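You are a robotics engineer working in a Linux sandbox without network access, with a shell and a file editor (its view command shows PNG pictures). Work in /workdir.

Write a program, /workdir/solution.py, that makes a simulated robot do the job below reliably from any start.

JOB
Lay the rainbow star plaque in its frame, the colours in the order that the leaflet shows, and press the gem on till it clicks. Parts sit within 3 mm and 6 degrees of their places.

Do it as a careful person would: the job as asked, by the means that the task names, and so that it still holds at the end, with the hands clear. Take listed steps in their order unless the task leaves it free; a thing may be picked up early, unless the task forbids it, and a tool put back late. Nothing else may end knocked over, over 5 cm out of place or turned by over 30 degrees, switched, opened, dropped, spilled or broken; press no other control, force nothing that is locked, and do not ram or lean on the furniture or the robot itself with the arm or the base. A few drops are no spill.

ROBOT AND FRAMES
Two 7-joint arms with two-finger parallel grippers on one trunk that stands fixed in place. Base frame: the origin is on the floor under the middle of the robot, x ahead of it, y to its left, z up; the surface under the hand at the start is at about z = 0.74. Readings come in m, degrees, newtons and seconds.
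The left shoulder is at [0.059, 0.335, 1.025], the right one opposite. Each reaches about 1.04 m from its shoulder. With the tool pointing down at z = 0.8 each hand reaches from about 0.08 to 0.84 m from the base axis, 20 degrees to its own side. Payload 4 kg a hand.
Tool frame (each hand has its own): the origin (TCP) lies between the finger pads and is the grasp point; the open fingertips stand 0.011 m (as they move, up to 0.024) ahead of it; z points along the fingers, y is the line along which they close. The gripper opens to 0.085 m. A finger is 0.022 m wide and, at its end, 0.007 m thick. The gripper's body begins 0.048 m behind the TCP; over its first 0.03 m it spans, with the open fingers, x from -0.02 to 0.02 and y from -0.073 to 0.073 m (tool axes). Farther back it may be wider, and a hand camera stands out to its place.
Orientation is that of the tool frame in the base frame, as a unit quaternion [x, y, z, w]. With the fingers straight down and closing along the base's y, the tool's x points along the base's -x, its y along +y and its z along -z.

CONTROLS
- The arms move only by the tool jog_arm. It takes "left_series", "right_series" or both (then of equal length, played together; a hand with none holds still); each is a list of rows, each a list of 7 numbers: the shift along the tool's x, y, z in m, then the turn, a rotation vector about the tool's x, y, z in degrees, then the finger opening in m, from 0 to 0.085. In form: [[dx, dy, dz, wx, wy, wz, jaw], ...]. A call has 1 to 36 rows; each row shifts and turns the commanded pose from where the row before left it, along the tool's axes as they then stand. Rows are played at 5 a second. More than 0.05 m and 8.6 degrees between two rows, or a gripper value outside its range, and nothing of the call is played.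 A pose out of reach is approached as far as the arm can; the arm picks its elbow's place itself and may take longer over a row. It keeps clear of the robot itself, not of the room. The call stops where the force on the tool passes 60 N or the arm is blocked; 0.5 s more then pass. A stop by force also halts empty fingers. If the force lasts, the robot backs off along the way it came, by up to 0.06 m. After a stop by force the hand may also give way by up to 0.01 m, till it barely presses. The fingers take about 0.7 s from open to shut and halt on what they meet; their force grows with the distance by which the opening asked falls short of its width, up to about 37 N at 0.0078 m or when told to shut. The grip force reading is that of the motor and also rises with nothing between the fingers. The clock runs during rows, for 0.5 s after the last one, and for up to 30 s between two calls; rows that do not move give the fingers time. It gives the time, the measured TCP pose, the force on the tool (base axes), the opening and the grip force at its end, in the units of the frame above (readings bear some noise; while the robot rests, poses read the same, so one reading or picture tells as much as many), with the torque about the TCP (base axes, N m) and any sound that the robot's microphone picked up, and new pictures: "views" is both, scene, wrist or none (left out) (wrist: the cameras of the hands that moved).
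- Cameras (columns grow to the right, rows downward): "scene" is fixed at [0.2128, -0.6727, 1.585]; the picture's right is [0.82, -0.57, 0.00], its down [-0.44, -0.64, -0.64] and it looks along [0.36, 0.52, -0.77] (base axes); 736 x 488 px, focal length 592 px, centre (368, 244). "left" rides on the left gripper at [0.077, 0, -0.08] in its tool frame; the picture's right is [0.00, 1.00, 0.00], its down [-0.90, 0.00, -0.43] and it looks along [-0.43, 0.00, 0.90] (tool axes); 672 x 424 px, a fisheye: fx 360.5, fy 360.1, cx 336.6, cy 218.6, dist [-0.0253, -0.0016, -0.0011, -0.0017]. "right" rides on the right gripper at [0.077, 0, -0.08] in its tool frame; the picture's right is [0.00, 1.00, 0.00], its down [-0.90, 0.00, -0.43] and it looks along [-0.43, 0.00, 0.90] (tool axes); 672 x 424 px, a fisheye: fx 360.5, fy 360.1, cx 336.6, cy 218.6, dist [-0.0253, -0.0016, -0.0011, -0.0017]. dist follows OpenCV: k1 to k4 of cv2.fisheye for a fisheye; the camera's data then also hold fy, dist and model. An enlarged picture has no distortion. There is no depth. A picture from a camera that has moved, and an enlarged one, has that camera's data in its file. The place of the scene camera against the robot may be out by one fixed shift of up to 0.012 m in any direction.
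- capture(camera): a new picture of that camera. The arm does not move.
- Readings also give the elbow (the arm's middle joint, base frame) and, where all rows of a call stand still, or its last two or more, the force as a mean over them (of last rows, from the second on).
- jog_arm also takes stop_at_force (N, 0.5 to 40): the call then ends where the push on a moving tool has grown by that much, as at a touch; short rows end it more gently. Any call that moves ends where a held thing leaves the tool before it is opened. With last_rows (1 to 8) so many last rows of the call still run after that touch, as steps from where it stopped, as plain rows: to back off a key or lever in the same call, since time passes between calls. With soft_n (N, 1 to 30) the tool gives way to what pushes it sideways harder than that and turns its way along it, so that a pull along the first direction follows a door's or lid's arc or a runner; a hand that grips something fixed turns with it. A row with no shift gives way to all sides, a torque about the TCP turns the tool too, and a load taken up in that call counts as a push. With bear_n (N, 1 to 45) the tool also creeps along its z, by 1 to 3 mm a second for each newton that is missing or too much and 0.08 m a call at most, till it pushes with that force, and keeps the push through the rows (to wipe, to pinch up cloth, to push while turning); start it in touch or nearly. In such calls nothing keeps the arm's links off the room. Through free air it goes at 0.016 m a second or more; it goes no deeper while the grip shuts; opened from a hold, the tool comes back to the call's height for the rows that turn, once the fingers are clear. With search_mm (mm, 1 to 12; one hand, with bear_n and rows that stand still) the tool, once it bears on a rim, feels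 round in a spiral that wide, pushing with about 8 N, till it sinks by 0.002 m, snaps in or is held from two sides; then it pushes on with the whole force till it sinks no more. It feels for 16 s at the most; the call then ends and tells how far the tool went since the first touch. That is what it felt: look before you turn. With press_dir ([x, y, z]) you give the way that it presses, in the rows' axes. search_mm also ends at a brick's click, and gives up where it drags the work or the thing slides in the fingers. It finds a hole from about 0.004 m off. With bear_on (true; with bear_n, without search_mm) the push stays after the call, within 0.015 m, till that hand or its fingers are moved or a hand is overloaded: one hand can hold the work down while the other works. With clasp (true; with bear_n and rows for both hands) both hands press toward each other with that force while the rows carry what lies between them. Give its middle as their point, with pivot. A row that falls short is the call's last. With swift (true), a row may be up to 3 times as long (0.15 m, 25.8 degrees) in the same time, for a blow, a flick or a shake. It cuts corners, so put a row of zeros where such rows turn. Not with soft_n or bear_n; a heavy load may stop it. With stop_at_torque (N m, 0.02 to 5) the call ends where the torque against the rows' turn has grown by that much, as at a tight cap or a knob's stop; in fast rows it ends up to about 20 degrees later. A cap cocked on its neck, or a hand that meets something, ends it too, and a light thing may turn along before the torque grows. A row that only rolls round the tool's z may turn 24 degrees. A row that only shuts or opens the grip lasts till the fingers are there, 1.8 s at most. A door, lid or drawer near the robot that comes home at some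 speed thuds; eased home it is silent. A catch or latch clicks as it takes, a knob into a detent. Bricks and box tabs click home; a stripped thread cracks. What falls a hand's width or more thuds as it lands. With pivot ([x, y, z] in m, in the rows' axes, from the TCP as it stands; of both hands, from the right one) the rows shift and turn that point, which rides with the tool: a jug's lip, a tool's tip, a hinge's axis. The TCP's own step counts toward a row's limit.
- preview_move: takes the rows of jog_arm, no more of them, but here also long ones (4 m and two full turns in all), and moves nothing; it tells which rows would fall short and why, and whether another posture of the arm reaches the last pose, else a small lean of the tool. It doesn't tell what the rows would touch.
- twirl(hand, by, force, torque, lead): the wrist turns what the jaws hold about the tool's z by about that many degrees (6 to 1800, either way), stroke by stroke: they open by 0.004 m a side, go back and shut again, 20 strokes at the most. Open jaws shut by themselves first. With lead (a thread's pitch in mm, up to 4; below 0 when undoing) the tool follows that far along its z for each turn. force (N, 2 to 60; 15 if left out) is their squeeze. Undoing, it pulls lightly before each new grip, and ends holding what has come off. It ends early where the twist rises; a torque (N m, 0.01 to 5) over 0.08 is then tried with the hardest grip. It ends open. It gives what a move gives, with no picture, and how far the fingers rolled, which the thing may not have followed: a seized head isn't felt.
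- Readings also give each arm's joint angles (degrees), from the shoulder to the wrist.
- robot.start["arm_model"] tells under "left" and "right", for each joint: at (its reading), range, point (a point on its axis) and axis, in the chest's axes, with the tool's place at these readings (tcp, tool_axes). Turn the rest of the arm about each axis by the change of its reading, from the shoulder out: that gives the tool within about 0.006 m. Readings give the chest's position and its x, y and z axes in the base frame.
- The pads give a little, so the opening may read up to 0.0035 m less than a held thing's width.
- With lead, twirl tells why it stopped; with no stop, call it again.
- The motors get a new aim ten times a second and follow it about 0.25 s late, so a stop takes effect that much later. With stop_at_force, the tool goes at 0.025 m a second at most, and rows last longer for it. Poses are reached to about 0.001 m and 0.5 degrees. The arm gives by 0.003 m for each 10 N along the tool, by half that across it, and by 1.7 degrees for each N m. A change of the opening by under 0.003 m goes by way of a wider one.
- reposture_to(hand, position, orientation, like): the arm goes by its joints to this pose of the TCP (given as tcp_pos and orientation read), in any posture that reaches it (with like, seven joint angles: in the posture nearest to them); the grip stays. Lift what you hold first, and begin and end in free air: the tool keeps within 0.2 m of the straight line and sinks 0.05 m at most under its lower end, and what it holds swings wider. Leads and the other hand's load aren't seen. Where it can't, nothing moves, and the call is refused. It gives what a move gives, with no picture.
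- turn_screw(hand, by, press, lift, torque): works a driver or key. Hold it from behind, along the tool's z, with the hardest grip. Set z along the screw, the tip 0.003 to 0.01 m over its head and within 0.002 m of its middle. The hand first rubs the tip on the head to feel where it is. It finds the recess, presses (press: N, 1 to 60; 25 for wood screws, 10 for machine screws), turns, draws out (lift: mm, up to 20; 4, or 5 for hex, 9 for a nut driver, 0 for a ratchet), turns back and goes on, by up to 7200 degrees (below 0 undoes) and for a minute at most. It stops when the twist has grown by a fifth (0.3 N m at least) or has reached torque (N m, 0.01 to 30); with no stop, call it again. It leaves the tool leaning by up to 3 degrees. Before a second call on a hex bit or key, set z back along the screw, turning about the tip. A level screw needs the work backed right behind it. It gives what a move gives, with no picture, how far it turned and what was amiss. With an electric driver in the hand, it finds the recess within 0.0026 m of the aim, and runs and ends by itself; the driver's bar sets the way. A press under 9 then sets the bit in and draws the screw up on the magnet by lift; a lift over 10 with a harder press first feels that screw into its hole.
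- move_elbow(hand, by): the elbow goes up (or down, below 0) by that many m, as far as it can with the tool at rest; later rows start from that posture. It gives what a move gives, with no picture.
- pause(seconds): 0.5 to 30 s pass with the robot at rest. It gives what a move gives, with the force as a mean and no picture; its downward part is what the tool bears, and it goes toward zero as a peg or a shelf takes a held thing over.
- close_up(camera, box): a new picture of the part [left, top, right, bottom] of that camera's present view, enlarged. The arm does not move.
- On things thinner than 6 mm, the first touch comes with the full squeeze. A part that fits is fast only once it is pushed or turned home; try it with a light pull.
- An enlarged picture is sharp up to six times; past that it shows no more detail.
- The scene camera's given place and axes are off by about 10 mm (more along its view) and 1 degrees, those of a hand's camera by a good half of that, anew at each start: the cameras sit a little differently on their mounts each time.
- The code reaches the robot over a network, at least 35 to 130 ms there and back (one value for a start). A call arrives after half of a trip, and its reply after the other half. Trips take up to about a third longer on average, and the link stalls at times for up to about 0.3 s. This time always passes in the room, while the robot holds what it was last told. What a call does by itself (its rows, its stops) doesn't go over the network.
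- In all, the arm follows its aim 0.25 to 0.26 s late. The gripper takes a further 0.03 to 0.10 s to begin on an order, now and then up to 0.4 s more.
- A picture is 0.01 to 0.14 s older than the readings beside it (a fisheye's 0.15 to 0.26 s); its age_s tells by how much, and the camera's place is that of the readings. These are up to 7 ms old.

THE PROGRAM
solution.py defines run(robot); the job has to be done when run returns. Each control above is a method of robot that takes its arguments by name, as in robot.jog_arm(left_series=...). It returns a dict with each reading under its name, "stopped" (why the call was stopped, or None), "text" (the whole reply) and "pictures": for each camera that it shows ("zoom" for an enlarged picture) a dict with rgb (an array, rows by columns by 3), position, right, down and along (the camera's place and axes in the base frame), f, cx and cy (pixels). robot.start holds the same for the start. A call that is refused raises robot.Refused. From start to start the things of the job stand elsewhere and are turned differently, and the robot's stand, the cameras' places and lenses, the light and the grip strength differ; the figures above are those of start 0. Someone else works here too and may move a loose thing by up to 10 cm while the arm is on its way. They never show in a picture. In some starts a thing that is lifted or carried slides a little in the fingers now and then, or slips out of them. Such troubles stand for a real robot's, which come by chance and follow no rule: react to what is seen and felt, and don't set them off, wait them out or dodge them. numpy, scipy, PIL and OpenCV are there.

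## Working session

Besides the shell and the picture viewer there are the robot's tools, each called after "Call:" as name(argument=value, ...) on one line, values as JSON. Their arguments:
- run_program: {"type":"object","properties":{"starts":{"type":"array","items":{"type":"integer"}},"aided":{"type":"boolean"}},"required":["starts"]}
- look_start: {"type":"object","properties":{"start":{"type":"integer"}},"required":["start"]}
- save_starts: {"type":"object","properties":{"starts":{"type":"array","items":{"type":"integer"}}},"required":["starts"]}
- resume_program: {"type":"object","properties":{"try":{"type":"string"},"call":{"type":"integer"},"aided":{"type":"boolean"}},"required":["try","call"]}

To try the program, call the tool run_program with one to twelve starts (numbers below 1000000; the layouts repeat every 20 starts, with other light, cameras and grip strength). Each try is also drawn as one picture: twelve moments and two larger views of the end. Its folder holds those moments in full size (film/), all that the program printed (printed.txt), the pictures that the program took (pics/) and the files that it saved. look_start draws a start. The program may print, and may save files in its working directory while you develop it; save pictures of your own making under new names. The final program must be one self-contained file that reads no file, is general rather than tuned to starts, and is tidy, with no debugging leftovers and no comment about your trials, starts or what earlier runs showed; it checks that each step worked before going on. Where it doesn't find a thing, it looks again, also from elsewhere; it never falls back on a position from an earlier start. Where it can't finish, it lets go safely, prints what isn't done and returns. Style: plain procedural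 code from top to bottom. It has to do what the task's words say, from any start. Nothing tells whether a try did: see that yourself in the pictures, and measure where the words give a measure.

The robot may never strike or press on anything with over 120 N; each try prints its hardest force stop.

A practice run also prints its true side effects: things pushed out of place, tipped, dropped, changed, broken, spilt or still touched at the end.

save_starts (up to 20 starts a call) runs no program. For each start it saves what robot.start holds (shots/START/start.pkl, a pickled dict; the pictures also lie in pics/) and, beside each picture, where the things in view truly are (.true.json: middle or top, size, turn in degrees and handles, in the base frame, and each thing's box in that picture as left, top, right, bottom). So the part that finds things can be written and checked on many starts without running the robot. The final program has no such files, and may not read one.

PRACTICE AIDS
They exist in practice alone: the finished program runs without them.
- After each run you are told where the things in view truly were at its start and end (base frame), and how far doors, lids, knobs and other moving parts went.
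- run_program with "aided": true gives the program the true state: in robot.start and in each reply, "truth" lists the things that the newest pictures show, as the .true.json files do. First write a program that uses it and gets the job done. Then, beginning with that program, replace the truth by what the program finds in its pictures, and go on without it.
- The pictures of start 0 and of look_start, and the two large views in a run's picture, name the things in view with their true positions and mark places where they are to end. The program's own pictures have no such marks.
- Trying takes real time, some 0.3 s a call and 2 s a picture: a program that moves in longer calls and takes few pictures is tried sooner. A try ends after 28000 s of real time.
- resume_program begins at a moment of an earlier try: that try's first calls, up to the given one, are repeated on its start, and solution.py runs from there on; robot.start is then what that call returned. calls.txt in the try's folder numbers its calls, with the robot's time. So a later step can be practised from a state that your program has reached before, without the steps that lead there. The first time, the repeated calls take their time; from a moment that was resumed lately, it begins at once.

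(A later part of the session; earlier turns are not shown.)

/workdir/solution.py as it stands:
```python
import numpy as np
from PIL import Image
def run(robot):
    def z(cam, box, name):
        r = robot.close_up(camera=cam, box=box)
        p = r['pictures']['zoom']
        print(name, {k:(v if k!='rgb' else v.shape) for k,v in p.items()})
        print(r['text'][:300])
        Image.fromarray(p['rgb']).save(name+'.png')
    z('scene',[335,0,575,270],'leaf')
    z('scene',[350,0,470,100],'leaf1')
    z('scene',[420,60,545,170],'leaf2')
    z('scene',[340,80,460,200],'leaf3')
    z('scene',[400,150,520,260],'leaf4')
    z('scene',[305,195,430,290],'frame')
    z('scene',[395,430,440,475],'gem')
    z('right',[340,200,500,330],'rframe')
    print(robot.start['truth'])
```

Call:
run_program(starts=[0], aided=true)

```text
start 0: the program ran to its end; ended at 2 s after 8 calls; force stops 0; side effects: none; picture: runs/002_start0/film.png
truly, at the start (base frame, m): plaque frame middle [0.614, -0.08, 0.759], turned -90.0 degrees; low diamond tile middle [0.378, 0.112, 0.746], turned 110.0 degrees; tall diamond tile middle [0.634, 0.117, 0.75], turned 165.0 degrees; low diamond tile middle [0.371, 0.211, 0.746], turned 114.0 degrees; tall diamond tile middle [0.414, -0.237, 0.75], turned -107.0 degrees; low diamond tile middle [0.5, 0.09, 0.746], turned -125.0 degrees; tall diamond tile middle [0.387, 0.038, 0.75], turned 6.0 degrees; low diamond tile middle [0.453, -0.148, 0.746], turned 112.0 degrees; tall diamond tile middle [0.756, -0.373, 0.75], turned 51.0 degrees; low diamond tile middle [0.514, -0.245, 0.746], turned -28.0 degrees; tall diamond tile middle [0.531, 0.193, 0.75], turned 6.0 degrees; low diamond tile middle [0.538, -0.339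, 0.746], turned 30.0 degrees; tall diamond tile middle [0.699, -0.282, 0.75], turned -33.0 degrees; centre gem middle [0.453, -0.439, 0.748], turned -142.0 degrees; faceted bead middle [0.509, 0.324, 0.76], turned -90.0 degrees; large bead middle [0.559, 0.324, 0.763], turned -90.0 degrees
truly, at the end (base frame, m): plaque frame middle [0.614, -0.08, 0.759], turned -90.0 degrees; low diamond tile middle [0.378, 0.112, 0.746], turned 110.0 degrees; tall diamond tile middle [0.634, 0.117, 0.75], turned 165.0 degrees; low diamond tile middle [0.371, 0.211, 0.746], turned 114.0 degrees; tall diamond tile middle [0.414, -0.237, 0.75], turned -107.0 degrees; low diamond tile middle [0.5, 0.09, 0.746], turned -125.0 degrees; tall diamond tile middle [0.387, 0.038, 0.75], turned 6.0 degrees; low diamond tile middle [0.453, -0.148, 0.746], turned 112.0 degrees; tall diamond tile middle [0.756, -0.373, 0.75], turned 51.0 degrees; low diamond tile middle [0.514, -0.245, 0.746], turned -28.0 degrees; tall diamond tile middle [0.531, 0.193, 0.75], turned 6.0 degrees; low diamond tile middle [0.538, -0.339, 0.746], turned 30.0 degrees; tall diamond tile middle [0.699, -0.282, 0.75], turned -33.0 degrees; centre gem middle [0.453, -0.439, 0.748], turned -142.0 degrees; faceted bead middle [0.509, 0.324, 0.76], turned -90.0 degrees; large bead middle [0.559, 0.324, 0.763], turned -90.0 degrees
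 -6.000e-04, -9.024e-01]), 'f': 1342.9, 'cx': -12.8, 'cy': 139.6, 'age_s': 0.202, 'rgb': (672, 672, 3)}
3.73 times; it has an f, cx and cy of its own
[{'name': 'plaque frame', 'centre': [0.614, -0.08, 0.759], 'size': [0.188, 0.163, 0.038], 'yaw': -90.0, 'tilt': 0, 'foot_top_z': [0.74, 0.778]}, {'name': 'low diamond tile', 'centre': [0.378, 0.112, 0.746], 'size': [0.062, 0.039, 0.013], 'yaw': 110.0, 'tilt': 0, 'foot_top_z': [0.74, 0.753]}, {'name': 'tall diamond tile', 'centre': [0.634, 0.117, 0.75], 'size': [0.062, 0.039, 0.021], 'yaw': 165.0, 'tilt': 0, 'foot_top_z': [0.74, 0.761]}, {'name': 'low diamond tile', 'centre': [0.371, 0.211, 0.746], 'size': [0.062, 0.039, 0.013], 'yaw': 114.0, 'tilt': 0, 'foot_top_z': [0.74, 0.753]}, {'name': 'tall diamond tile', 'centre': [0.414, -0.237, 0.75], 'size': [0.062, 0.039, 0.021], 'yaw': -107.0, 'tilt': 0, 'foot_top_z': [0.74, 0.761]}, {'name': 'low diamond tile', 'centre': [0.5, 0.09, 0.746], 'size': [0.062, 0.039, 0.013], 'yaw': -125.0, 'tilt': 0, 'foot_top_z': [0.74, 0.753]}, {'name': 'tall diamond tile', 'centre': [0.387, 0.038, 0.75], 'size': [0.062, 0.039, 0.021], 'yaw': 6.0, 'tilt': 0, 'foot_top_z': [0.74, 0.761]}, {'name': 'low diamond tile', 'centre': [0.453, -0.148, 0.746], 'size': [0.062, 0.039, 0.013], 'yaw': 112.0, 'tilt': 0, 'foot_top_z': [0.74, 0.753]}, {'name': 'tall diamond tile', 'centre': [0.756, -0.373, 0.75], 'size': [0.062, 0.039, 0.021], 'yaw': 51.0, 'tilt': 0, 'foot_top_z': [0.74, 0.761]}, {'name': 'low diamond tile', 'centre': [0.514, -0.245, 0.746], 'size': [0.062, 0.039, 0.013], 'yaw': -28.0, 'tilt': 0, 'foot_top_z': [0.74, 0.753]}, {'name': 'tall diamond tile', 'centre': [0.531, 0.193, 0.75], 'size': [0.062, 0.039, 0.021], 'yaw': 6.0, 'tilt': 0, 'foot_top_z': [0.74, 0.761]}, {'name': 'low diamond tile',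 'centre': [0.538, -0.339, 0.746], 'size': [0.062, 0.039, 0.013], 'yaw': 30.0, 'tilt': 0, 'foot_top_z': [0.74, 0.753]}, {'name': 'tall diamond tile', 'centre': [0.699, -0.282, 0.75], 'size': [0.062, 0.039, 0.021], 'yaw': -33.0, 'tilt': 0, 'foot_top_z': [0.74, 0.761]}, {'name': 'centre gem', 'centre': [0.453, -0.439, 0.748], 'size': [0.026, 0.026, 0.016], 'yaw': -142.0, 'tilt': 0, 'foot_top_z': [0.74, 0.756]}, {'name': 'faceted bead', 'centre': [0.509, 0.324, 0.76], 'size': [0.017, 0.02, 0.015], 'yaw': -90.0, 'tilt': 0, 'foot_top_z': [0.753, 0.768]}, {'name': 'large bead', 'centre': [0.559, 0.324, 0.763], 'size': [0.022, 0.022, 0.019], 'yaw': -90.0, 'tilt': 0, 'foot_top_z': [0.753, 0.772]}]
```

```bash
cd /workdir; ls runs/002_start0 runs/002_start0/*/; cat runs/002_start0/calls.txt; head -c 1500 runs/002_start0/printed.txt
```

```text
runs/002_start0:
calls.txt
film
film.png
frame.png
gem.png
leaf.png
leaf1.png
leaf2.png
leaf3.png
leaf4.png
pics
printed.txt
rframe.png
solution.py

runs/002_start0/film/:
00_0s.png
01_0s.png
02_0s.png
03_0s.png
04_0s.png
05_0s.png
06_2s.png
07_2s.png
08_2s.png
09_2s.png
10_2s.png
11_2s.png

runs/002_start0/pics/:
000_left.json
000_left.png
000_right.json
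000_right.png
000_scene.json
000_scene.png
001_zoom.json
001_zoom.png
002_zoom.json
002_zoom.png
003_zoom.json
003_zoom.png
004_zoom.json
004_zoom.png
005_zoom.json
005_zoom.png
006_zoom.json
006_zoom.png
007_zoom.json
007_zoom.png
008_zoom.json
008_zoom.png
1 0.1 s close_up
2 0.4 s close_up
3 0.7 s close_up
4 1.0 s close_up
5 1.3 s close_up
6 1.6 s close_up
7 1.9 s close_up
8 2.2 s close_up
leaf {'position': array([ 0.2128, -0.6727,  1.585 ]), 'right': array([ 0.8235, -0.5673,  0.    ]), 'down': array([-0.4377, -0.6354, -0.6362]), 'along': array([ 0.3609,  0.5239, -0.7715]), 'f': 1069.9, 'cx': 210.8, 'cy': 441.0, 'age_s': 0.115, 'rgb': (488, 736, 3)}
1.81 times; it has an f, cx and cy of its own
leaf1 {'position': array([ 0.2128, -0.6727,  1.585 ]), 'right': array([ 0.8235, -0.5673,  0.    ]), 'down': array([-0.4377, -0.6354, -0.6362]), 'along': array([ 0.3609,  0.5239, -0.7715]), 'f': 2888.7, 'cx': 163.0, 'cy': 1190.7, 'age_s': 0.105, 'rgb': (488, 736, 3)}
4.88 times; it has an f, cx and cy of its own
leaf2 {'position': array([ 0.2128, -0.6727,  1.585 ]), 'right': array([ 0.8235, -0.5673,  0.    ]), 'down': array([-0.4377, -0.6354, -0.6362]), 'along': array([ 0.3609,  0.5239, -0.7715]), 'f': 2626.1, 'cx': -140.0, 'cy': 816.3, 'age_s': 0.116, 'rgb': (488, 736, 3)}
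4.44 times; it has an f, cx and cy of its own
leaf3 {'position': array([ 0.2128, -0.6727,  1.585 ]), 'right': array([ 0.8235, -0.5673,  0.    ]), 'down': array([-0.4377, -0.6354, -0.6362]), 'along': array([ 0.3609,  0.5239, -0.7715]), 'f': 2407.2, 'cx': 237.9, 'cy': 666.9, 'age_s': 0.103, 'rgb': (488, 736, 3)}
4.07 times; it has an f, cx and cy of its own
leaf4 {'position': array([ 0.2128, -0.6727,  1.585 ]), 'right': array([ 0.8235, -0.5673,  0.    ]), 'down': array([-0.4377, -0.6354, -0.6362]), 'along': array([ 0.3609,  0.5239, -0.7715]), 'f': 2626.1, 'cx': -40.1, 'cy': 417.0, 'age_s': 0.094, 'rgb': 
```

View /workdir/runs/002_start0/leaf.png

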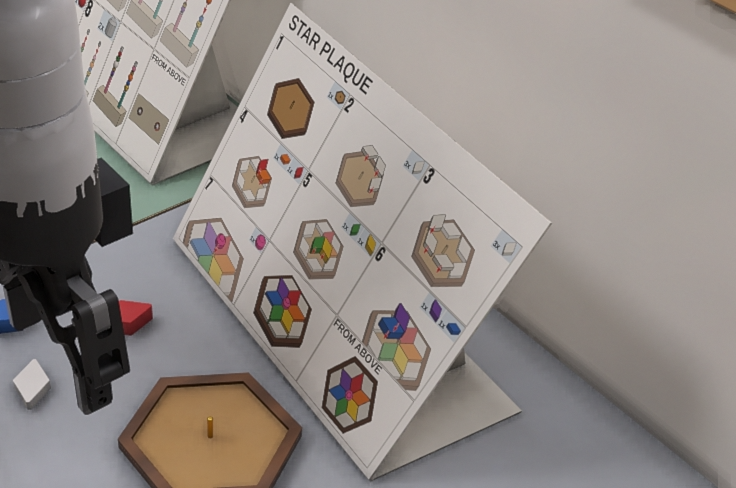

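View /workdir/runs/002_start0/frame.png

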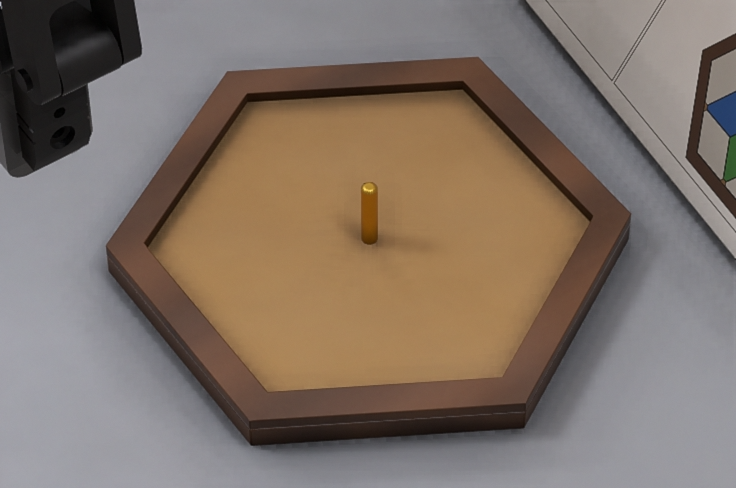

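View /workdir/runs/002_start0/film.png

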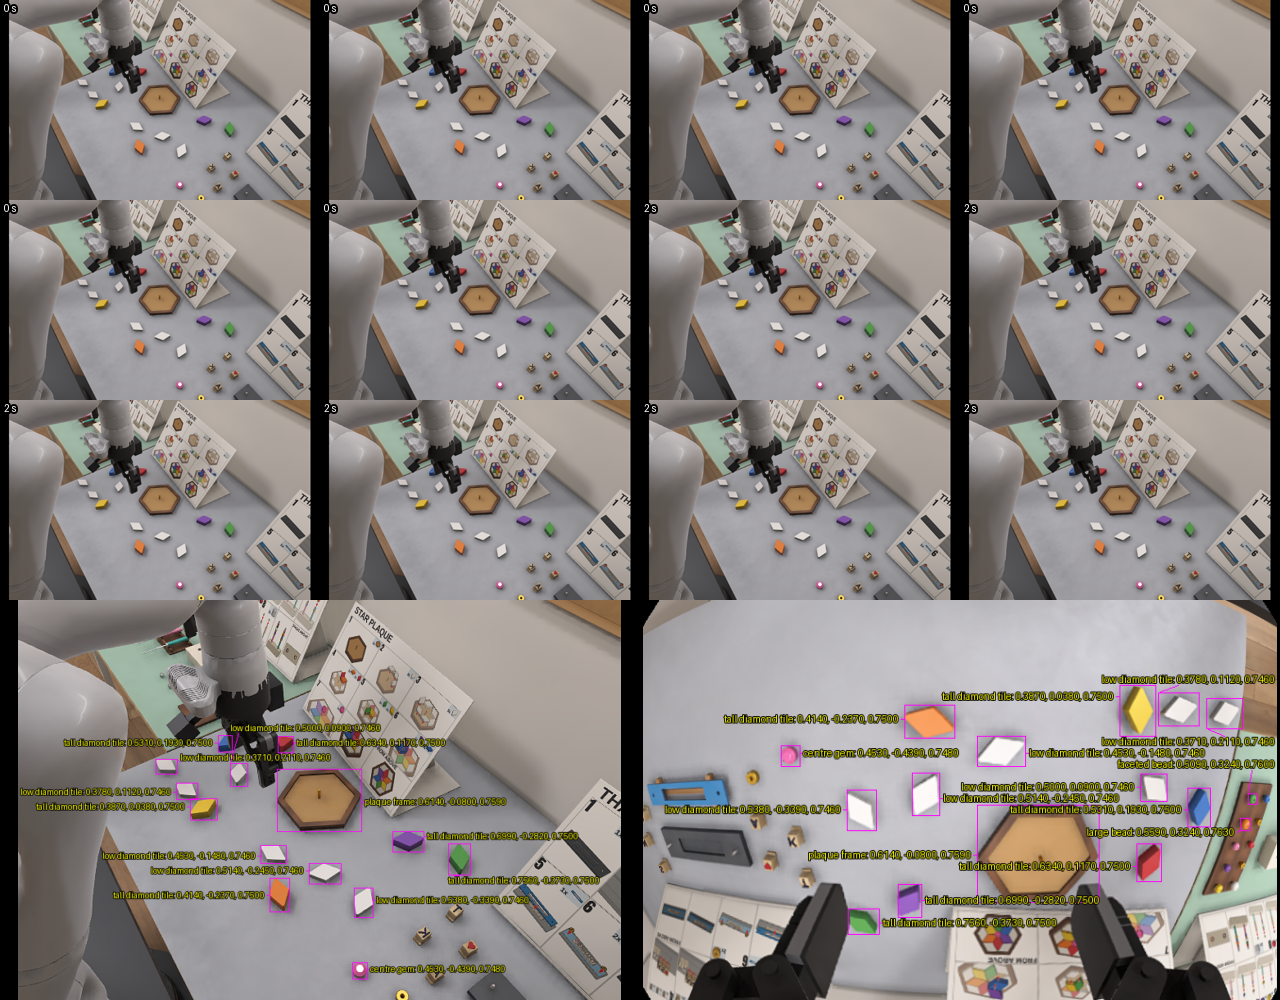

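```bash
cd /workdir; python3 -c "
import json,pickle,numpy as np
for s in range(20):
    th={}
    for c in ['scene','left','right']:
        for t in json.load(open(f'shots/{s}/pics/000_{c}.true.json'))['things']:
            th[(t['name'],tuple(t['centre']))]=t
    T=list(th.values())
    fr=np.array([t for t in T if t['name']=='plaque frame'][0]['centre'][:2])
    L=np.array([.06,.33]);R=np.array([.06,-.33])
    d=lambda p:(round(np.linalg.norm(p-L),2).item(),round(np.linalg.norm(p-R),2).item())
    tl=[t for t in T if 'diamond' in t['name'] or 'gem' in t['name']]
    far=[(t['name'][:4],t['centre'][:2],d(np.array(t['centre'][:2]))) for t in tl if min(d(np.array(t['centre'][:2])))>0.70]
    print(s,fr,d(fr),far)
"
mkdir -p dev; cat > dev/explore1.py <<'EOF'
import numpy as np, pickle, time
from PIL import Image
from scipy.spatial.transform import Rotation as Rot
DOWN = np.diag([-1.,1.,-1.])
S={}
def pose(h):
    r=S['r']; return np.array(r[h+'_tcp_pos']), Rot.from_quat(r[h+'_orientation']).as_matrix()
def ori(yaw,tilt=0):
    return Rot.from_euler('z',yaw,degrees=True).as_matrix()@Rot.from_euler('y',-tilt,degrees=True).as_matrix()@DOWN
def move(robot,h,p,R,jaw=0.085,**kw):
    p0,R0=pose(h); p=np.array(p,float)
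    rv=Rot.from_matrix(R0.T@R).as_rotvec()
    n=int(max(1,np.ceil(np.linalg.norm(p-p0)/0.04),np.ceil(np.degrees(np.linalg.norm(rv))/8)))
    rows=[];Rc=R0
    for i in range(n):
        rows.append([*(Rc.T@(p-p0)/n),*np.degrees(rv/n),jaw]); Rc=Rc@Rot.from_rotvec(rv/n).as_matrix()
    t=time.time()
    S['r']=robot.jog_arm(**{h+'_series':[[float(v) for v in r] for r in rows]},**kw)
    p1,R1=pose(h)
    print(h,'n',n,'err',np.round((p1-p)*1000,2),np.round(np.degrees(Rot.from_matrix(R1@R.T).as_rotvec()),2),S['r']['stopped'],S['r'][h+'_joint angles'],'t',S['r']['t'],round(time.time()-t,2))
    return S['r']
def run(robot):
    S['r']=robot.start
    def z(cam, box, name):
        t=time.time()
        r = robot.close_up(camera=cam, box=box)
        p = r['pictures']['zoom']
        print(name,p['f'],p['cx'],p['cy'],p['rgb'].shape,list(r.keys()),round(time.time()-t,2))
        Image.fromarray(p['rgb']).save(name+'.png')
    def cap(cam,name):
        t=time.time()
        r=robot.capture(camera=cam); Image.fromarray(r['pictures'][cam]['rgb']).save(name+'.png'); print(name,round(time.time()-t,2),r['text'])
    move(robot,'left',[0.40,0.35,1.05],ori(0))
    move(robot,'right',[0.55,-0.08,1.0],ori(0,35))
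    cap('right','a0')
    z('right',[180,60,490,370],'a1')
    move(robot,'right',[0.62,-0.08,0.88],ori(0))
    print(S['r']['text'])
    move(robot,'right',[0.62,-0.08,0.88],ori(0))
    move(robot,'right',[0.62,-0.08,0.88],ori(0))
    cap('right','b0')
    z('right',[180,40,490,350],'b1')
    move(robot,'right',[0.414,-0.237,0.88],ori(0))
    move(robot,'right',[0.414,-0.237,0.80],ori(0))
    cap('right','c0')
    z('right',[240,160,440,360],'c1')
    move(robot,'right',[0.453,-0.148,0.80],ori(0))
    z('right',[240,160,440,360],'d1')
    move(robot,'right',[0.453,-0.439,0.80],ori(0))
    z('right',[280,190,392,302],'e1')
    move(robot,'right',[0.453,-0.439,0.90],ori(0))
    print(robot.preview_move(right_series=[[-0.5,0,0,0,0,0,0.085]]))
EOF
cp dev/explore1.py solution.py
```

```text
0 [ 0.614 -0.08 ] (0.69, 0.61) []
1 [ 0.674 -0.04 ] (0.72, 0.68) []
2 [ 0.629 -0.036] (0.68, 0.64) []
3 [0.614 0.07 ] (0.61, 0.68) []
4 [ 0.622 -0.106] (0.71, 0.6) []
5 [ 0.664 -0.08 ] (0.73, 0.65) [('tall', [0.779, -0.345], (0.99, 0.72))]
6 [ 0.614 -0.03 ] (0.66, 0.63) [('tall', [0.787, -0.312], (0.97, 0.73))]
7 [ 0.664 -0.13 ] (0.76, 0.64) [('low ', [0.742, 0.01], (0.75, 0.76)), ('tall', [0.804, 0.196], (0.76, 0.91)), ('low ', [0.783, -0.381], (1.01, 0.72))]
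8 [0.694 0.097] (0.68, 0.76) [('tall', [0.858, -0.252], (0.99, 0.8)), ('low ', [0.772, -0.176], (0.87, 0.73))]
9 [0.715 0.05 ] (0.71, 0.76) [('tall', [0.887, 0.27], (0.83, 1.02)), ('tall', [0.804, 0.341], (0.74, 1.0))]
10 [0.661 0.016] (0.68, 0.69) [('tall', [0.839, 0.238], (0.78, 0.96))]
11 [ 0.614 -0.03 ] (0.66, 0.63) [('low ', [0.773, 0.233], (0.72, 0.91)), ('tall', [0.793, -0.365], (1.01, 0.73)), ('tall', [0.786, 0.311], (0.73, 0.97))]
12 [ 0.688 -0.02 ] (0.72, 0.7) [('low ', [0.925, -0.178], (1.0, 0.88)), ('cent', [0.786, -0.192], (0.89, 0.74))]
13 [0.608 0.017] (0.63, 0.65) [('tall', [0.796, 0.224], (0.74, 0.92))]
14 [ 0.68  -0.106] (0.76, 0.66) [('low ', [0.899, -0.303], (1.05, 0.84)), ('cent', [0.778, -0.273], (0.94, 0.72))]
15 [0.602 0.09 ] (0.59, 0.69) [('tall', [0.835, 0.32], (0.78, 1.01))]
16 [ 0.606 -0.059] (0.67, 0.61) []
17 [0.664 0.02 ] (0.68, 0.7) [('tall', [0.751, -0.189], (0.86, 0.71)), ('tall', [0.775, -0.329], (0.97, 0.72)), ('tall', [0.789, 0.263], (0.73, 0.94))]
18 [0.608 0.082] (0.6, 0.69) [('low ', [0.811, -0.201], (0.92, 0.76))]
19 [0.649 0.068] (0.64, 0.71) [('low ', [0.776, 0.394], (0.72, 1.02)), ('tall', [0.815, -0.247], (0.95, 0.76))]
```

Call:
run_program(starts=[0])

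```text
start 0: the program ran to its end; ended at 17 s after 19 calls; force stops 0; side effects: none; picture: runs/003_start0/film.png
truly, at the start (base frame, m): plaque frame middle [0.614, -0.08, 0.759], turned -90.0 degrees; low diamond tile middle [0.378, 0.112, 0.746], turned 110.0 degrees; tall diamond tile middle [0.634, 0.117, 0.75], turned 165.0 degrees; low diamond tile middle [0.371, 0.211, 0.746], turned 114.0 degrees; tall diamond tile middle [0.414, -0.237, 0.75], turned -107.0 degrees; low diamond tile middle [0.5, 0.09, 0.746], turned -125.0 degrees; tall diamond tile middle [0.387, 0.038, 0.75], turned 6.0 degrees; low diamond tile middle [0.453, -0.148, 0.746], turned 112.0 degrees; tall diamond tile middle [0.756, -0.373, 0.75], turned 51.0 degrees; low diamond tile middle [0.514, -0.245, 0.746], turned -28.0 degrees; tall diamond tile middle [0.531, 0.193, 0.75], turned 6.0 degrees; low diamond tile middle [0.538, -0.339, 0.746], turned 30.0 degrees; tall diamond tile middle [0.699, -0.282, 0.75], turned -33.0 degrees; centre gem middle [0.453, -0.439, 0.748], turned -142.0 degrees; faceted bead middle [0.509, 0.324, 0.76], turned -90.0 degrees; large bead middle [0.559, 0.324, 0.763], turned -90.0 degrees
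truly, at the end (base frame, m): plaque frame middle [0.614, -0.08, 0.759], turned -90.0 degrees; low diamond tile middle [0.378, 0.112, 0.746], turned 110.0 degrees; tall diamond tile middle [0.634, 0.117, 0.75], turned 165.0 degrees; low diamond tile middle [0.371, 0.211, 0.746], turned 114.0 degrees; tall diamond tile middle [0.414, -0.237, 0.75], turned -107.0 degrees; low diamond tile middle [0.5, 0.09, 0.746], turned -125.0 degrees; tall diamond tile middle [0.387, 0.038, 0.75], turned 6.0 degrees; low diamond tile middle [0.453, -0.148, 0.746], turned 112.0 degrees; tall diamond tile middle [0.756, -0.373, 0.75], turned 51.0 degrees; low diamond tile middle [0.514, -0.245, 0.746], turned -28.0 degrees; tall diamond tile middle [0.531, 0.193, 0.75], turned 6.0 degrees; low diamond tile middle [0.538, -0.339, 0.746], turned 30.0 degrees; tall diamond tile middle [0.699, -0.282, 0.75], turned -33.0 degrees; centre gem middle [0.453, -0.439, 0.748], turned -142.0 degrees; thumb nut middle [0.484, -0.515, 0.745], turned -90.0 degrees; letter a block middle [0.554, -0.52, 0.753], turned -93.0 degrees
 58.9, 41.6, 78.8, 133.7] t 5.4 1.19
t: 5.4
left_tcp_pos: [0.3987, 0.349, 1.0507]
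left_orientation: [0.0, 1.0, 0.0, 0.001]
left_force: [0.4, -0.6, 0.0]
left_moment: [-0.01, 0.0, 0.01]
left_gripper_width: 0.0851
left_gripper_force: 0.0
left_joint angles: [-55.0, 11.6, -61.2, 99.2, 10.5, 75.4, 171.6]
left_elbow: [0.0964, 0.4018, 1.4389]
right_tcp_pos: [0.622, -0.0797, 0.8827]
right_orientation: [-0.003, 1.0, 0.001, -0.002]
right_force: [-0.3, 0.4, 0.5]
right_moment: [0.0, 0.0, 0.0]
right_gripper_width: 0.0851
right_gripper_force: 0.1
right_joint angles: [4.6, 58.4, -50.2, 58.9, 41.6, 78.8, 133.7]
right_elbow: [0.4146, -0.3068, 1.2475]
right joints allow a turn about the tool's z of: [350.0, -50.0]
chest position: [-0.0001, 0.0, 1.0249]
chest axes: [[1.0, 0.0, 0.0], [0.0, 1.0, 0.0], [0.0, 0.0, 1.0]]
right n 1 err [ 0.4 -0.7  0. ] [ 0.34 -0.23 -0.23] None [4.1, 58.0, -50.2, 60.5, 41.7, 77.4, 132.6] t 6.1 1.1
right n 1 err [ 0.5 -0.7  0.3] [-0.34 -0.34 -0.23] None [4.6, 58.0, -49.8, 60.2, 42.0, 77.8, 132.4] t 6.9 0.53
b0 1.83 taken
b1 655.4 339.8 394.3 (672, 672, 3) ['stopped', 'text', '1.82 times; it has an f, cx and cy of its own', 'pictures'] 1.23
right n 7 err [ 0.9  0.  -0.3] [0.11 0.11 0.46] None [-27.2, 35.1, -60.5, 114.1, 38.3, 53.6, 127.1] t 9.7 1.36
right n 2 err [-1.4 -1.8 -1.6] [0.11 0.34 0.  ] None [-19.7, 42.4, -49.5, 119.5, 49.7, 41.9, 117.4] t 10.6 0.67
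c0 1.87 taken
c1 1108.4 323.7 191.5 (672, 672, 3) ['stopped', 'text', '3.07 times; it has an f, cx and cy of its own', 'pictures'] 1.33
right n 3 err [-0.8  2.8  2.4] [-0.34 -0.11 -0.23] None [-5.5, 47.1, -48.6, 106.4, 47.0, 49.2, 112.5] t 12.4 0.8
d1 1108.4 323.7 191.5 (672, 672, 3) ['stopped', 'text', '3.07 times; it has an f, cx and cy of its own', 'pictures'] 1.21
right n 8 err [ 2.6 -0.6 -3.6] [ 0.34 -0.34  0.11] None [-48.8, 47.0, -50.9, 111.3, 50.4, 47.0, 149.6] t 15.0 1.27
e1 2100.7 339.6 170.2 (672, 672, 3) ['stopped', 'text', '5.83 times; it has an f, cx and cy of its own', 'pictures'] 1.44
right n 3 err [-0.4 -0.5  3.7] [-0.34  0.    0.  ] None [-55.3, 37.4, -61.5, 104.9, 37.9, 61.1, 159.0] t 16.6 0.86
{'stopped': None, 'text': 'right hand would fall short: row 1 (row 1: joint 7 at its end (1 is at the shoulder); short by 0.208 m and 0.0 degrees; no clear posture reaches the last pose from here)', 'right hand would fall short': 'row 1 (row 1: joint 7 at its end (1 is at the shoulder); short by 0.208 m and 0.0 degrees; no clear posture reaches the last pose from here)', 'pictures': {}}
```

```bash
cd /workdir; cat runs/003_start0/printed.txt
```

```text
left n 5 err [-1.3 -1.   0.7] [-0.11 -0.23  0.  ] None [-55.4, 11.4, -61.3, 99.3, 10.2, 75.1, 172.0] t 1.6 0.91
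right n 5 err [-2.3  0.9 -1.9] [-0.18 -0.02 -0.18] None [5.5, 26.1, -47.0, 102.9, 62.7, 49.7, 95.1] t 3.2 0.93
a0 1.84 taken
a1 671.2 339.9 345.0 (672, 672, 3) ['stopped', 'text', '1.86 times; it has an f, cx and cy of its own', 'pictures'] 1.35
right n 5 err [2.  0.3 2.7] [0.11 0.23 0.34] None [4.6, 58.4, -50.2, 58.9, 41.6, 78.8, 133.7] t 5.4 1.19
t: 5.4
left_tcp_pos: [0.3987, 0.349, 1.0507]
left_orientation: [0.0, 1.0, 0.0, 0.001]
left_force: [0.4, -0.6, 0.0]
left_moment: [-0.01, 0.0, 0.01]
left_gripper_width: 0.0851
left_gripper_force: 0.0
left_joint angles: [-55.0, 11.6, -61.2, 99.2, 10.5, 75.4, 171.6]
left_elbow: [0.0964, 0.4018, 1.4389]
right_tcp_pos: [0.622, -0.0797, 0.8827]
right_orientation: [-0.003, 1.0, 0.001, -0.002]
right_force: [-0.3, 0.4, 0.5]
right_moment: [0.0, 0.0, 0.0]
right_gripper_width: 0.0851
right_gripper_force: 0.1
right_joint angles: [4.6, 58.4, -50.2, 58.9, 41.6, 78.8, 133.7]
right_elbow: [0.4146, -0.3068, 1.2475]
right joints allow a turn about the tool's z of: [350.0, -50.0]
chest position: [-0.0001, 0.0, 1.0249]
chest axes: [[1.0, 0.0, 0.0], [0.0, 1.0, 0.0], [0.0, 0.0, 1.0]]
right n 1 err [ 0.4 -0.7  0. ] [ 0.34 -0.23 -0.23] None [4.1, 58.0, -50.2, 60.5, 41.7, 77.4, 132.6] t 6.1 1.1
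right n 1 err [ 0.5 -0.7  0.3] [-0.34 -0.34 -0.23] None [4.6, 58.0, -49.8, 60.2, 42.0, 77.8, 132.4] t 6.9 0.53
b0 1.83 taken
b1 655.4 339.8 394.3 (672, 672, 3) ['stopped', 'text', '1.82 times; it has an f, cx and cy of its own', 'pictures'] 1.23
right n 7 err [ 0.9  0.  -0.3] [0.11 0.11 0.46] None [-27.2, 35.1, -60.5, 114.1, 38.3, 53.6, 127.1] t 9.7 1.36
right n 2 err [-1.4 -1.8 -1.6] [0.11 0.34 0.  ] None [-19.7, 42.4, -49.5, 119.5, 49.7, 41.9, 117.4] t 10.6 0.67
c0 1.87 taken
c1 1108.4 323.7 191.5 (672, 672, 3) ['stopped', 'text', '3.07 times; it has an f, cx and cy of its own', 'pictures'] 1.33
right n 3 err [-0.8  2.8  2.4] [-0.34 -0.11 -0.23] None [-5.5, 47.1, -48.6, 106.4, 47.0, 49.2, 112.5] t 12.4 0.8
d1 1108.4 323.7 191.5 (672, 672, 3) ['stopped', 'text', '3.07 times; it has an f, cx and cy of its own', 'pictures'] 1.21
right n 8 err [ 2.6 -0.6 -3.6] [ 0.34 -0.34  0.11] None [-48.8, 47.0, -50.9, 111.3, 50.4, 47.0, 149.6] t 15.0 1.27
e1 2100.7 339.6 170.2 (672, 672, 3) ['stopped', 'text', '5.83 times; it has an f, cx and cy of its own', 'pictures'] 1.44
right n 3 err [-0.4 -0.5  3.7] [-0.34  0.    0.  ] None [-55.3, 37.4, -61.5, 104.9, 37.9, 61.1, 159.0] t 16.6 0.86
{'stopped': None, 'text': 'right hand would fall short: row 1 (row 1: joint 7 at its end (1 is at the shoulder); short by 0.208 m and 0.0 degrees; no clear posture reaches the last pose from here)', 'right hand would fall short': 'row 1 (row 1: joint 7 at its end (1 is at the shoulder); short by 0.208 m and 0.0 degrees; no clear posture reaches the last pose from here)', 'pictures': {}}
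```

```bash
cd /workdir; cat > dev/mont.py <<'EOF'
import sys
from PIL import Image
out=sys.argv[1]; cols=int(sys.argv[2]); ims=[Image.open(f).convert('RGB') for f in sys.argv[3:]]
w=max(i.width for i in ims);h=max(i.height for i in ims)
M=Image.new('RGB',(w*cols,h*((len(ims)+cols-1)//cols)))
for k,i in enumerate(ims): M.paste(i,(w*(k%cols),h*(k//cols)))
M.save(out)
EOF
cd runs/003_start0; python3 -c "
from PIL import Image
Image.open('a1.png').rotate(180).resize((1100,1100),Image.LANCZOS).save('../../pics/leaf.png')"; python3 ../../dev/mont.py ../../pics/m.png 2 b1.png c1.png d1.png e1.png;  python3 ../../dev/mont.py ../../pics/m2.png 2 b0.png c0.png
```

```text
(no output)
```

View /workdir/pics/leaf.png

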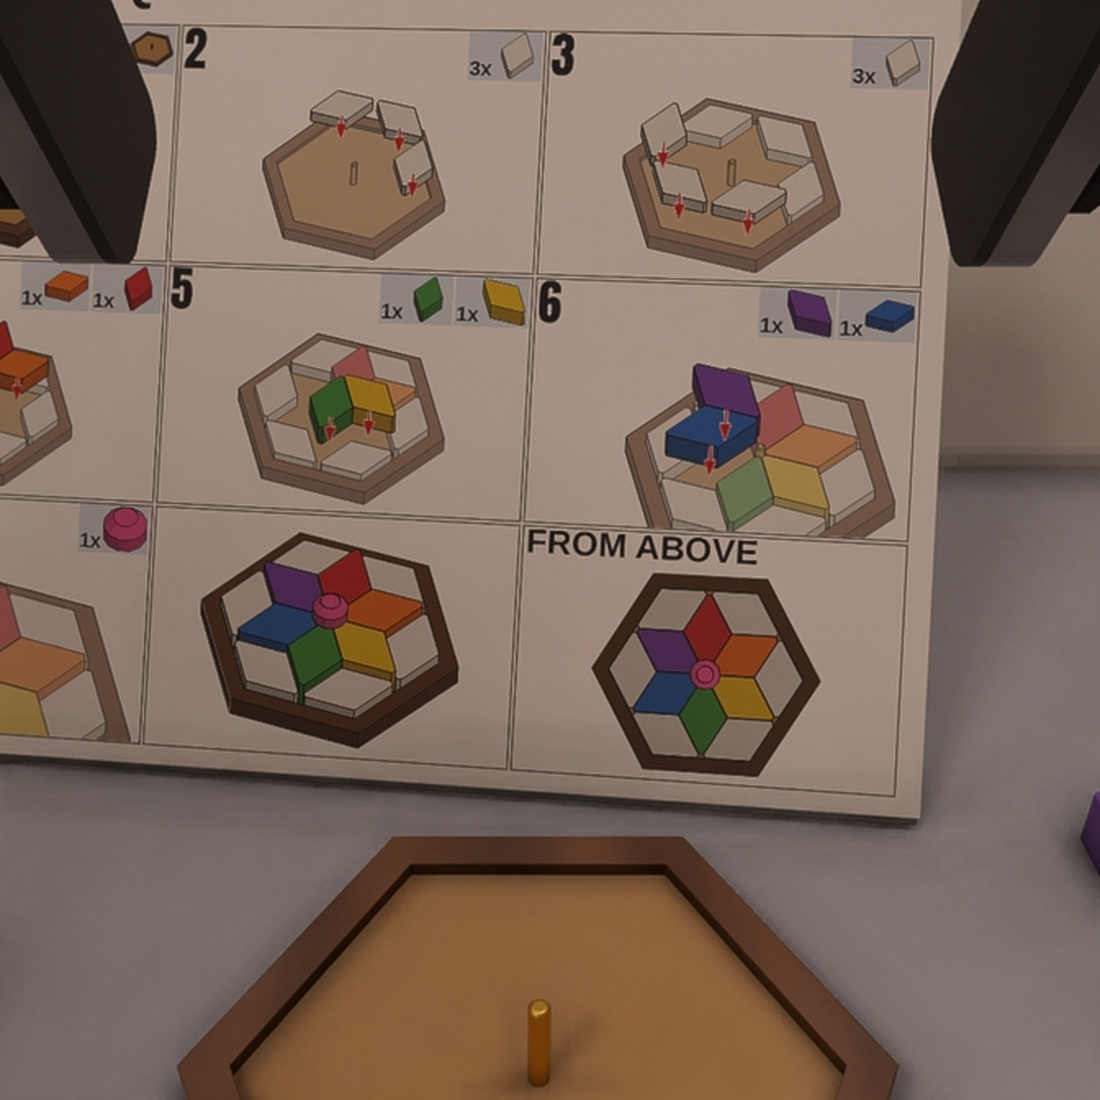

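View /workdir/pics/m.png

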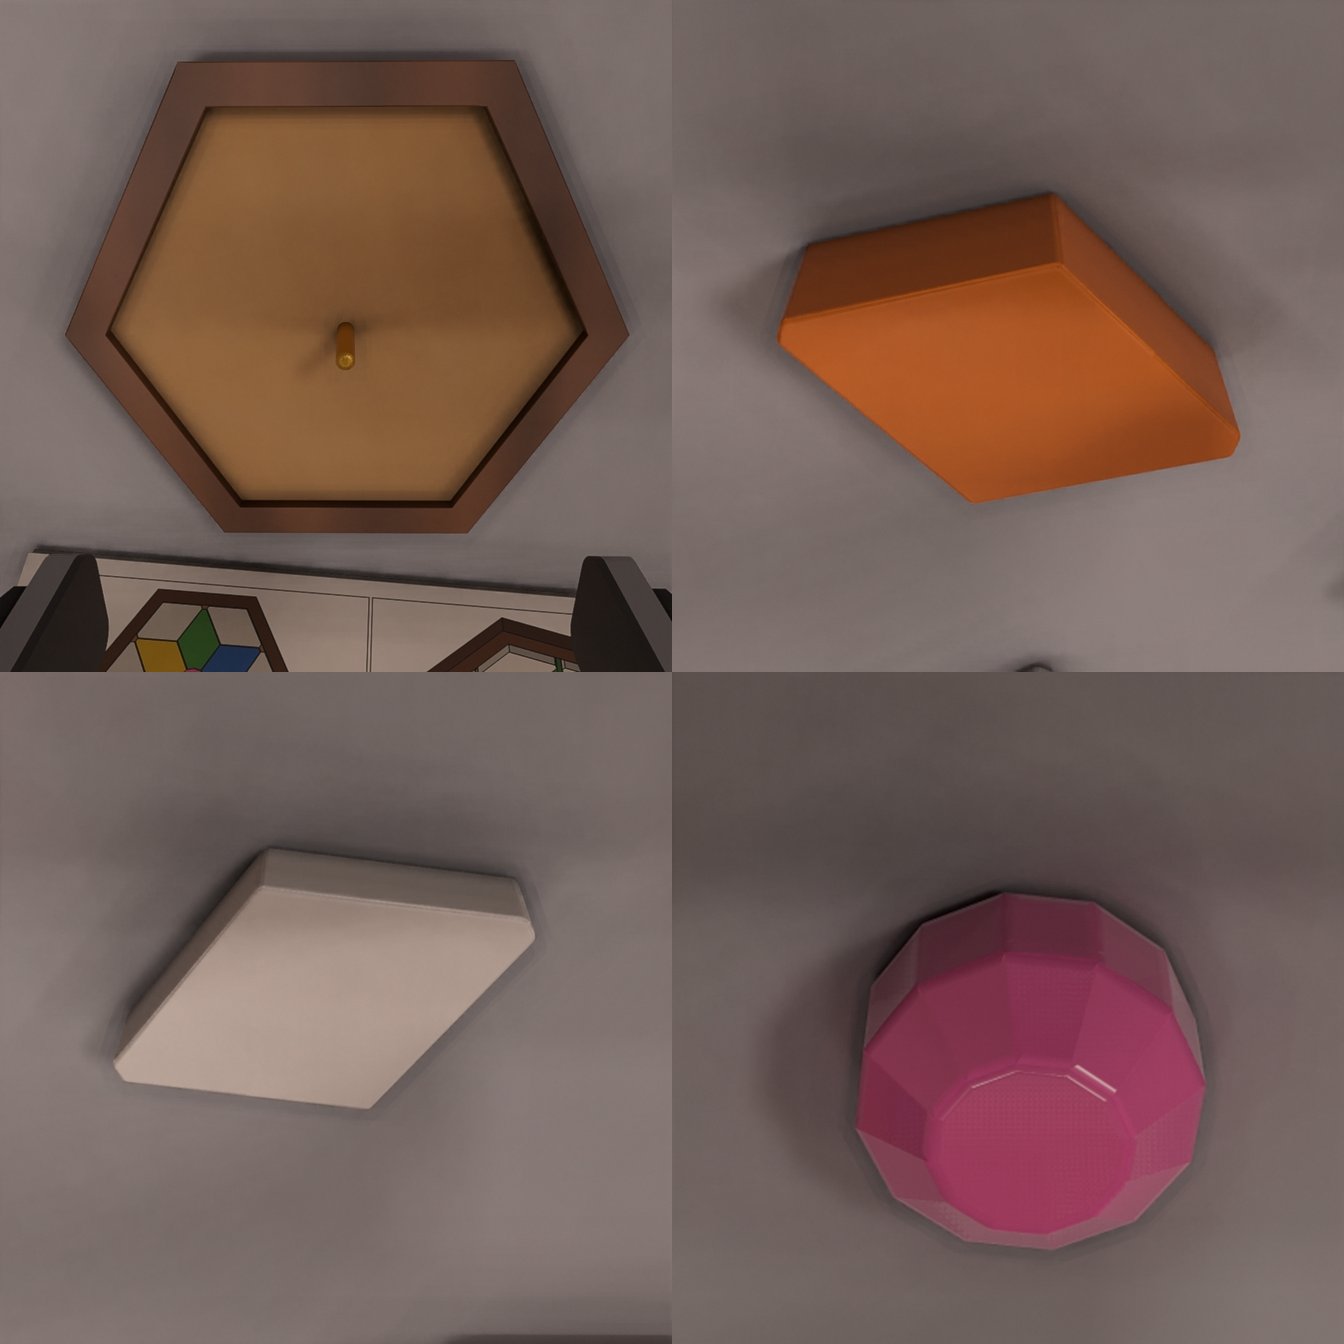

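View /workdir/pics/m2.png

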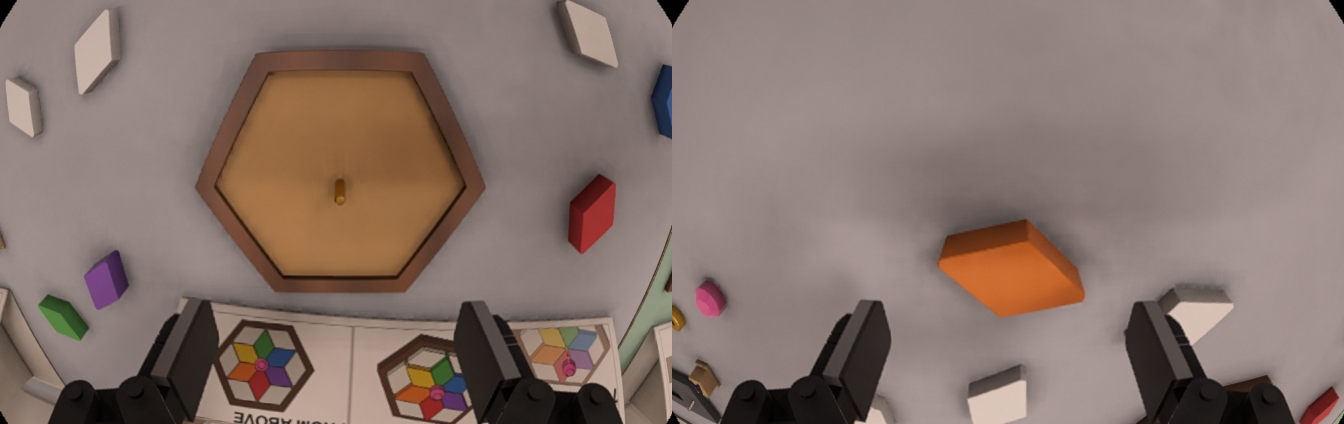

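```bash
cd /workdir; cat > dev/explore2.py <<'EOF'
import numpy as np, pickle, time
from PIL import Image
from scipy.spatial.transform import Rotation as Rot
DOWN = np.diag([-1.,1.,-1.])
S={}
def pose(h):
    r=S['r']; return np.array(r[h+'_tcp_pos']), Rot.from_quat(r[h+'_orientation']).as_matrix()
def ori(yaw,tilt=0,roll=0):
    return Rot.from_euler('z',yaw,degrees=True).as_matrix()@Rot.from_euler('y',-tilt,degrees=True).as_matrix()@Rot.from_euler('x',roll,degrees=True).as_matrix()@DOWN
def rep(h,p,R,tag):
    p1,R1=pose(h)
    print(tag,h,'err',np.round((p1-p)*1000,2),np.round(np.degrees(Rot.from_matrix(R1@R.T).as_rotvec()),2),S['r']['stopped'],S['r'][h+'_joint angles'],'t',S['r']['t'])
def move(robot,h,p,R,jaw=0.085,still=0,**kw):
    p0,R0=S[h]; p=np.array(p,float)
    rv=Rot.from_matrix(R0.T@R).as_rotvec()
    n=int(max(1,np.ceil(np.linalg.norm(p-p0)/0.04),np.ceil(np.degrees(np.linalg.norm(rv))/8)))
    rows=[];Rc=R0
    for i in range(n):
        rows.append([*(Rc.T@(p-p0)/n),*np.degrees(rv/n),jaw]); Rc=Rc@Rot.from_rotvec(rv/n).as_matrix()
    rows+=[[0]*6+[jaw]]*still
    S['r']=robot.jog_arm(**{h+'_series':[[float(v) for v in r] for r in rows]},**kw)
    S[h]=(p,R)
    rep(h,p,R,'move%d'%n)
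def run(robot):
    S['r']=robot.start
    for h in ('left','right'): S[h]=pose(h)
    F=np.array([t for t in robot.start['truth'] if t['name']=='plaque frame'][0]['centre'])
    data=[]
    for h,o,s in (('right','left',1),('left','right',-1)):
        move(robot,o,[0.40,0.42*s,1.05],ori(0))
        for k,(yaw,tilt,roll,d) in enumerate([(0,0,0,0.13),(-45,0,0,0.12),(-90,0,0,0.13),(-45,15,15,0.12),(0,20,0,0.12),(20,0,-15,0.12),(0,-20,0,0.13),(0,0,0,0.22),(0,0,0,0.08)]):
            R=ori(yaw,tilt,roll)
            cam=np.array([0.077,0,-0.08]);al=np.array([-0.43,0,0.903])
            p=np.array([F[0],F[1],0.75])-R@(cam+al*(d+0.08)/0.9)
            move(robot,h,p,R)
            for j in range(2 if k<4 else 1):
                S['r']=robot.pause(seconds=0.5); rep(h,p,R,'  pause')
            w=min(205,int(360*0.1/((d+0.08)/0.9)))
            r=robot.close_up(camera=h,box=[336-w,212-w,336+w,212+w])
            data.append((h,{k:v for k,v in S['r'].items() if k!='pictures'},r['pictures']['zoom']))
        move(robot,h,[0.5,-0.2*s,1.0],ori(0))
        for d in (0.0005,0.0005,0.0005,-0.0005,-0.0005,-0.0005,0.001,-0.001,0.002,-0.002):
            move(robot,h,S[h][0]+[0,d,0],ori(0),still=2)
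    pickle.dump(data,open('data.pkl','wb'))
EOF
cp dev/explore2.py solution.py
```

```text
(no output)
```

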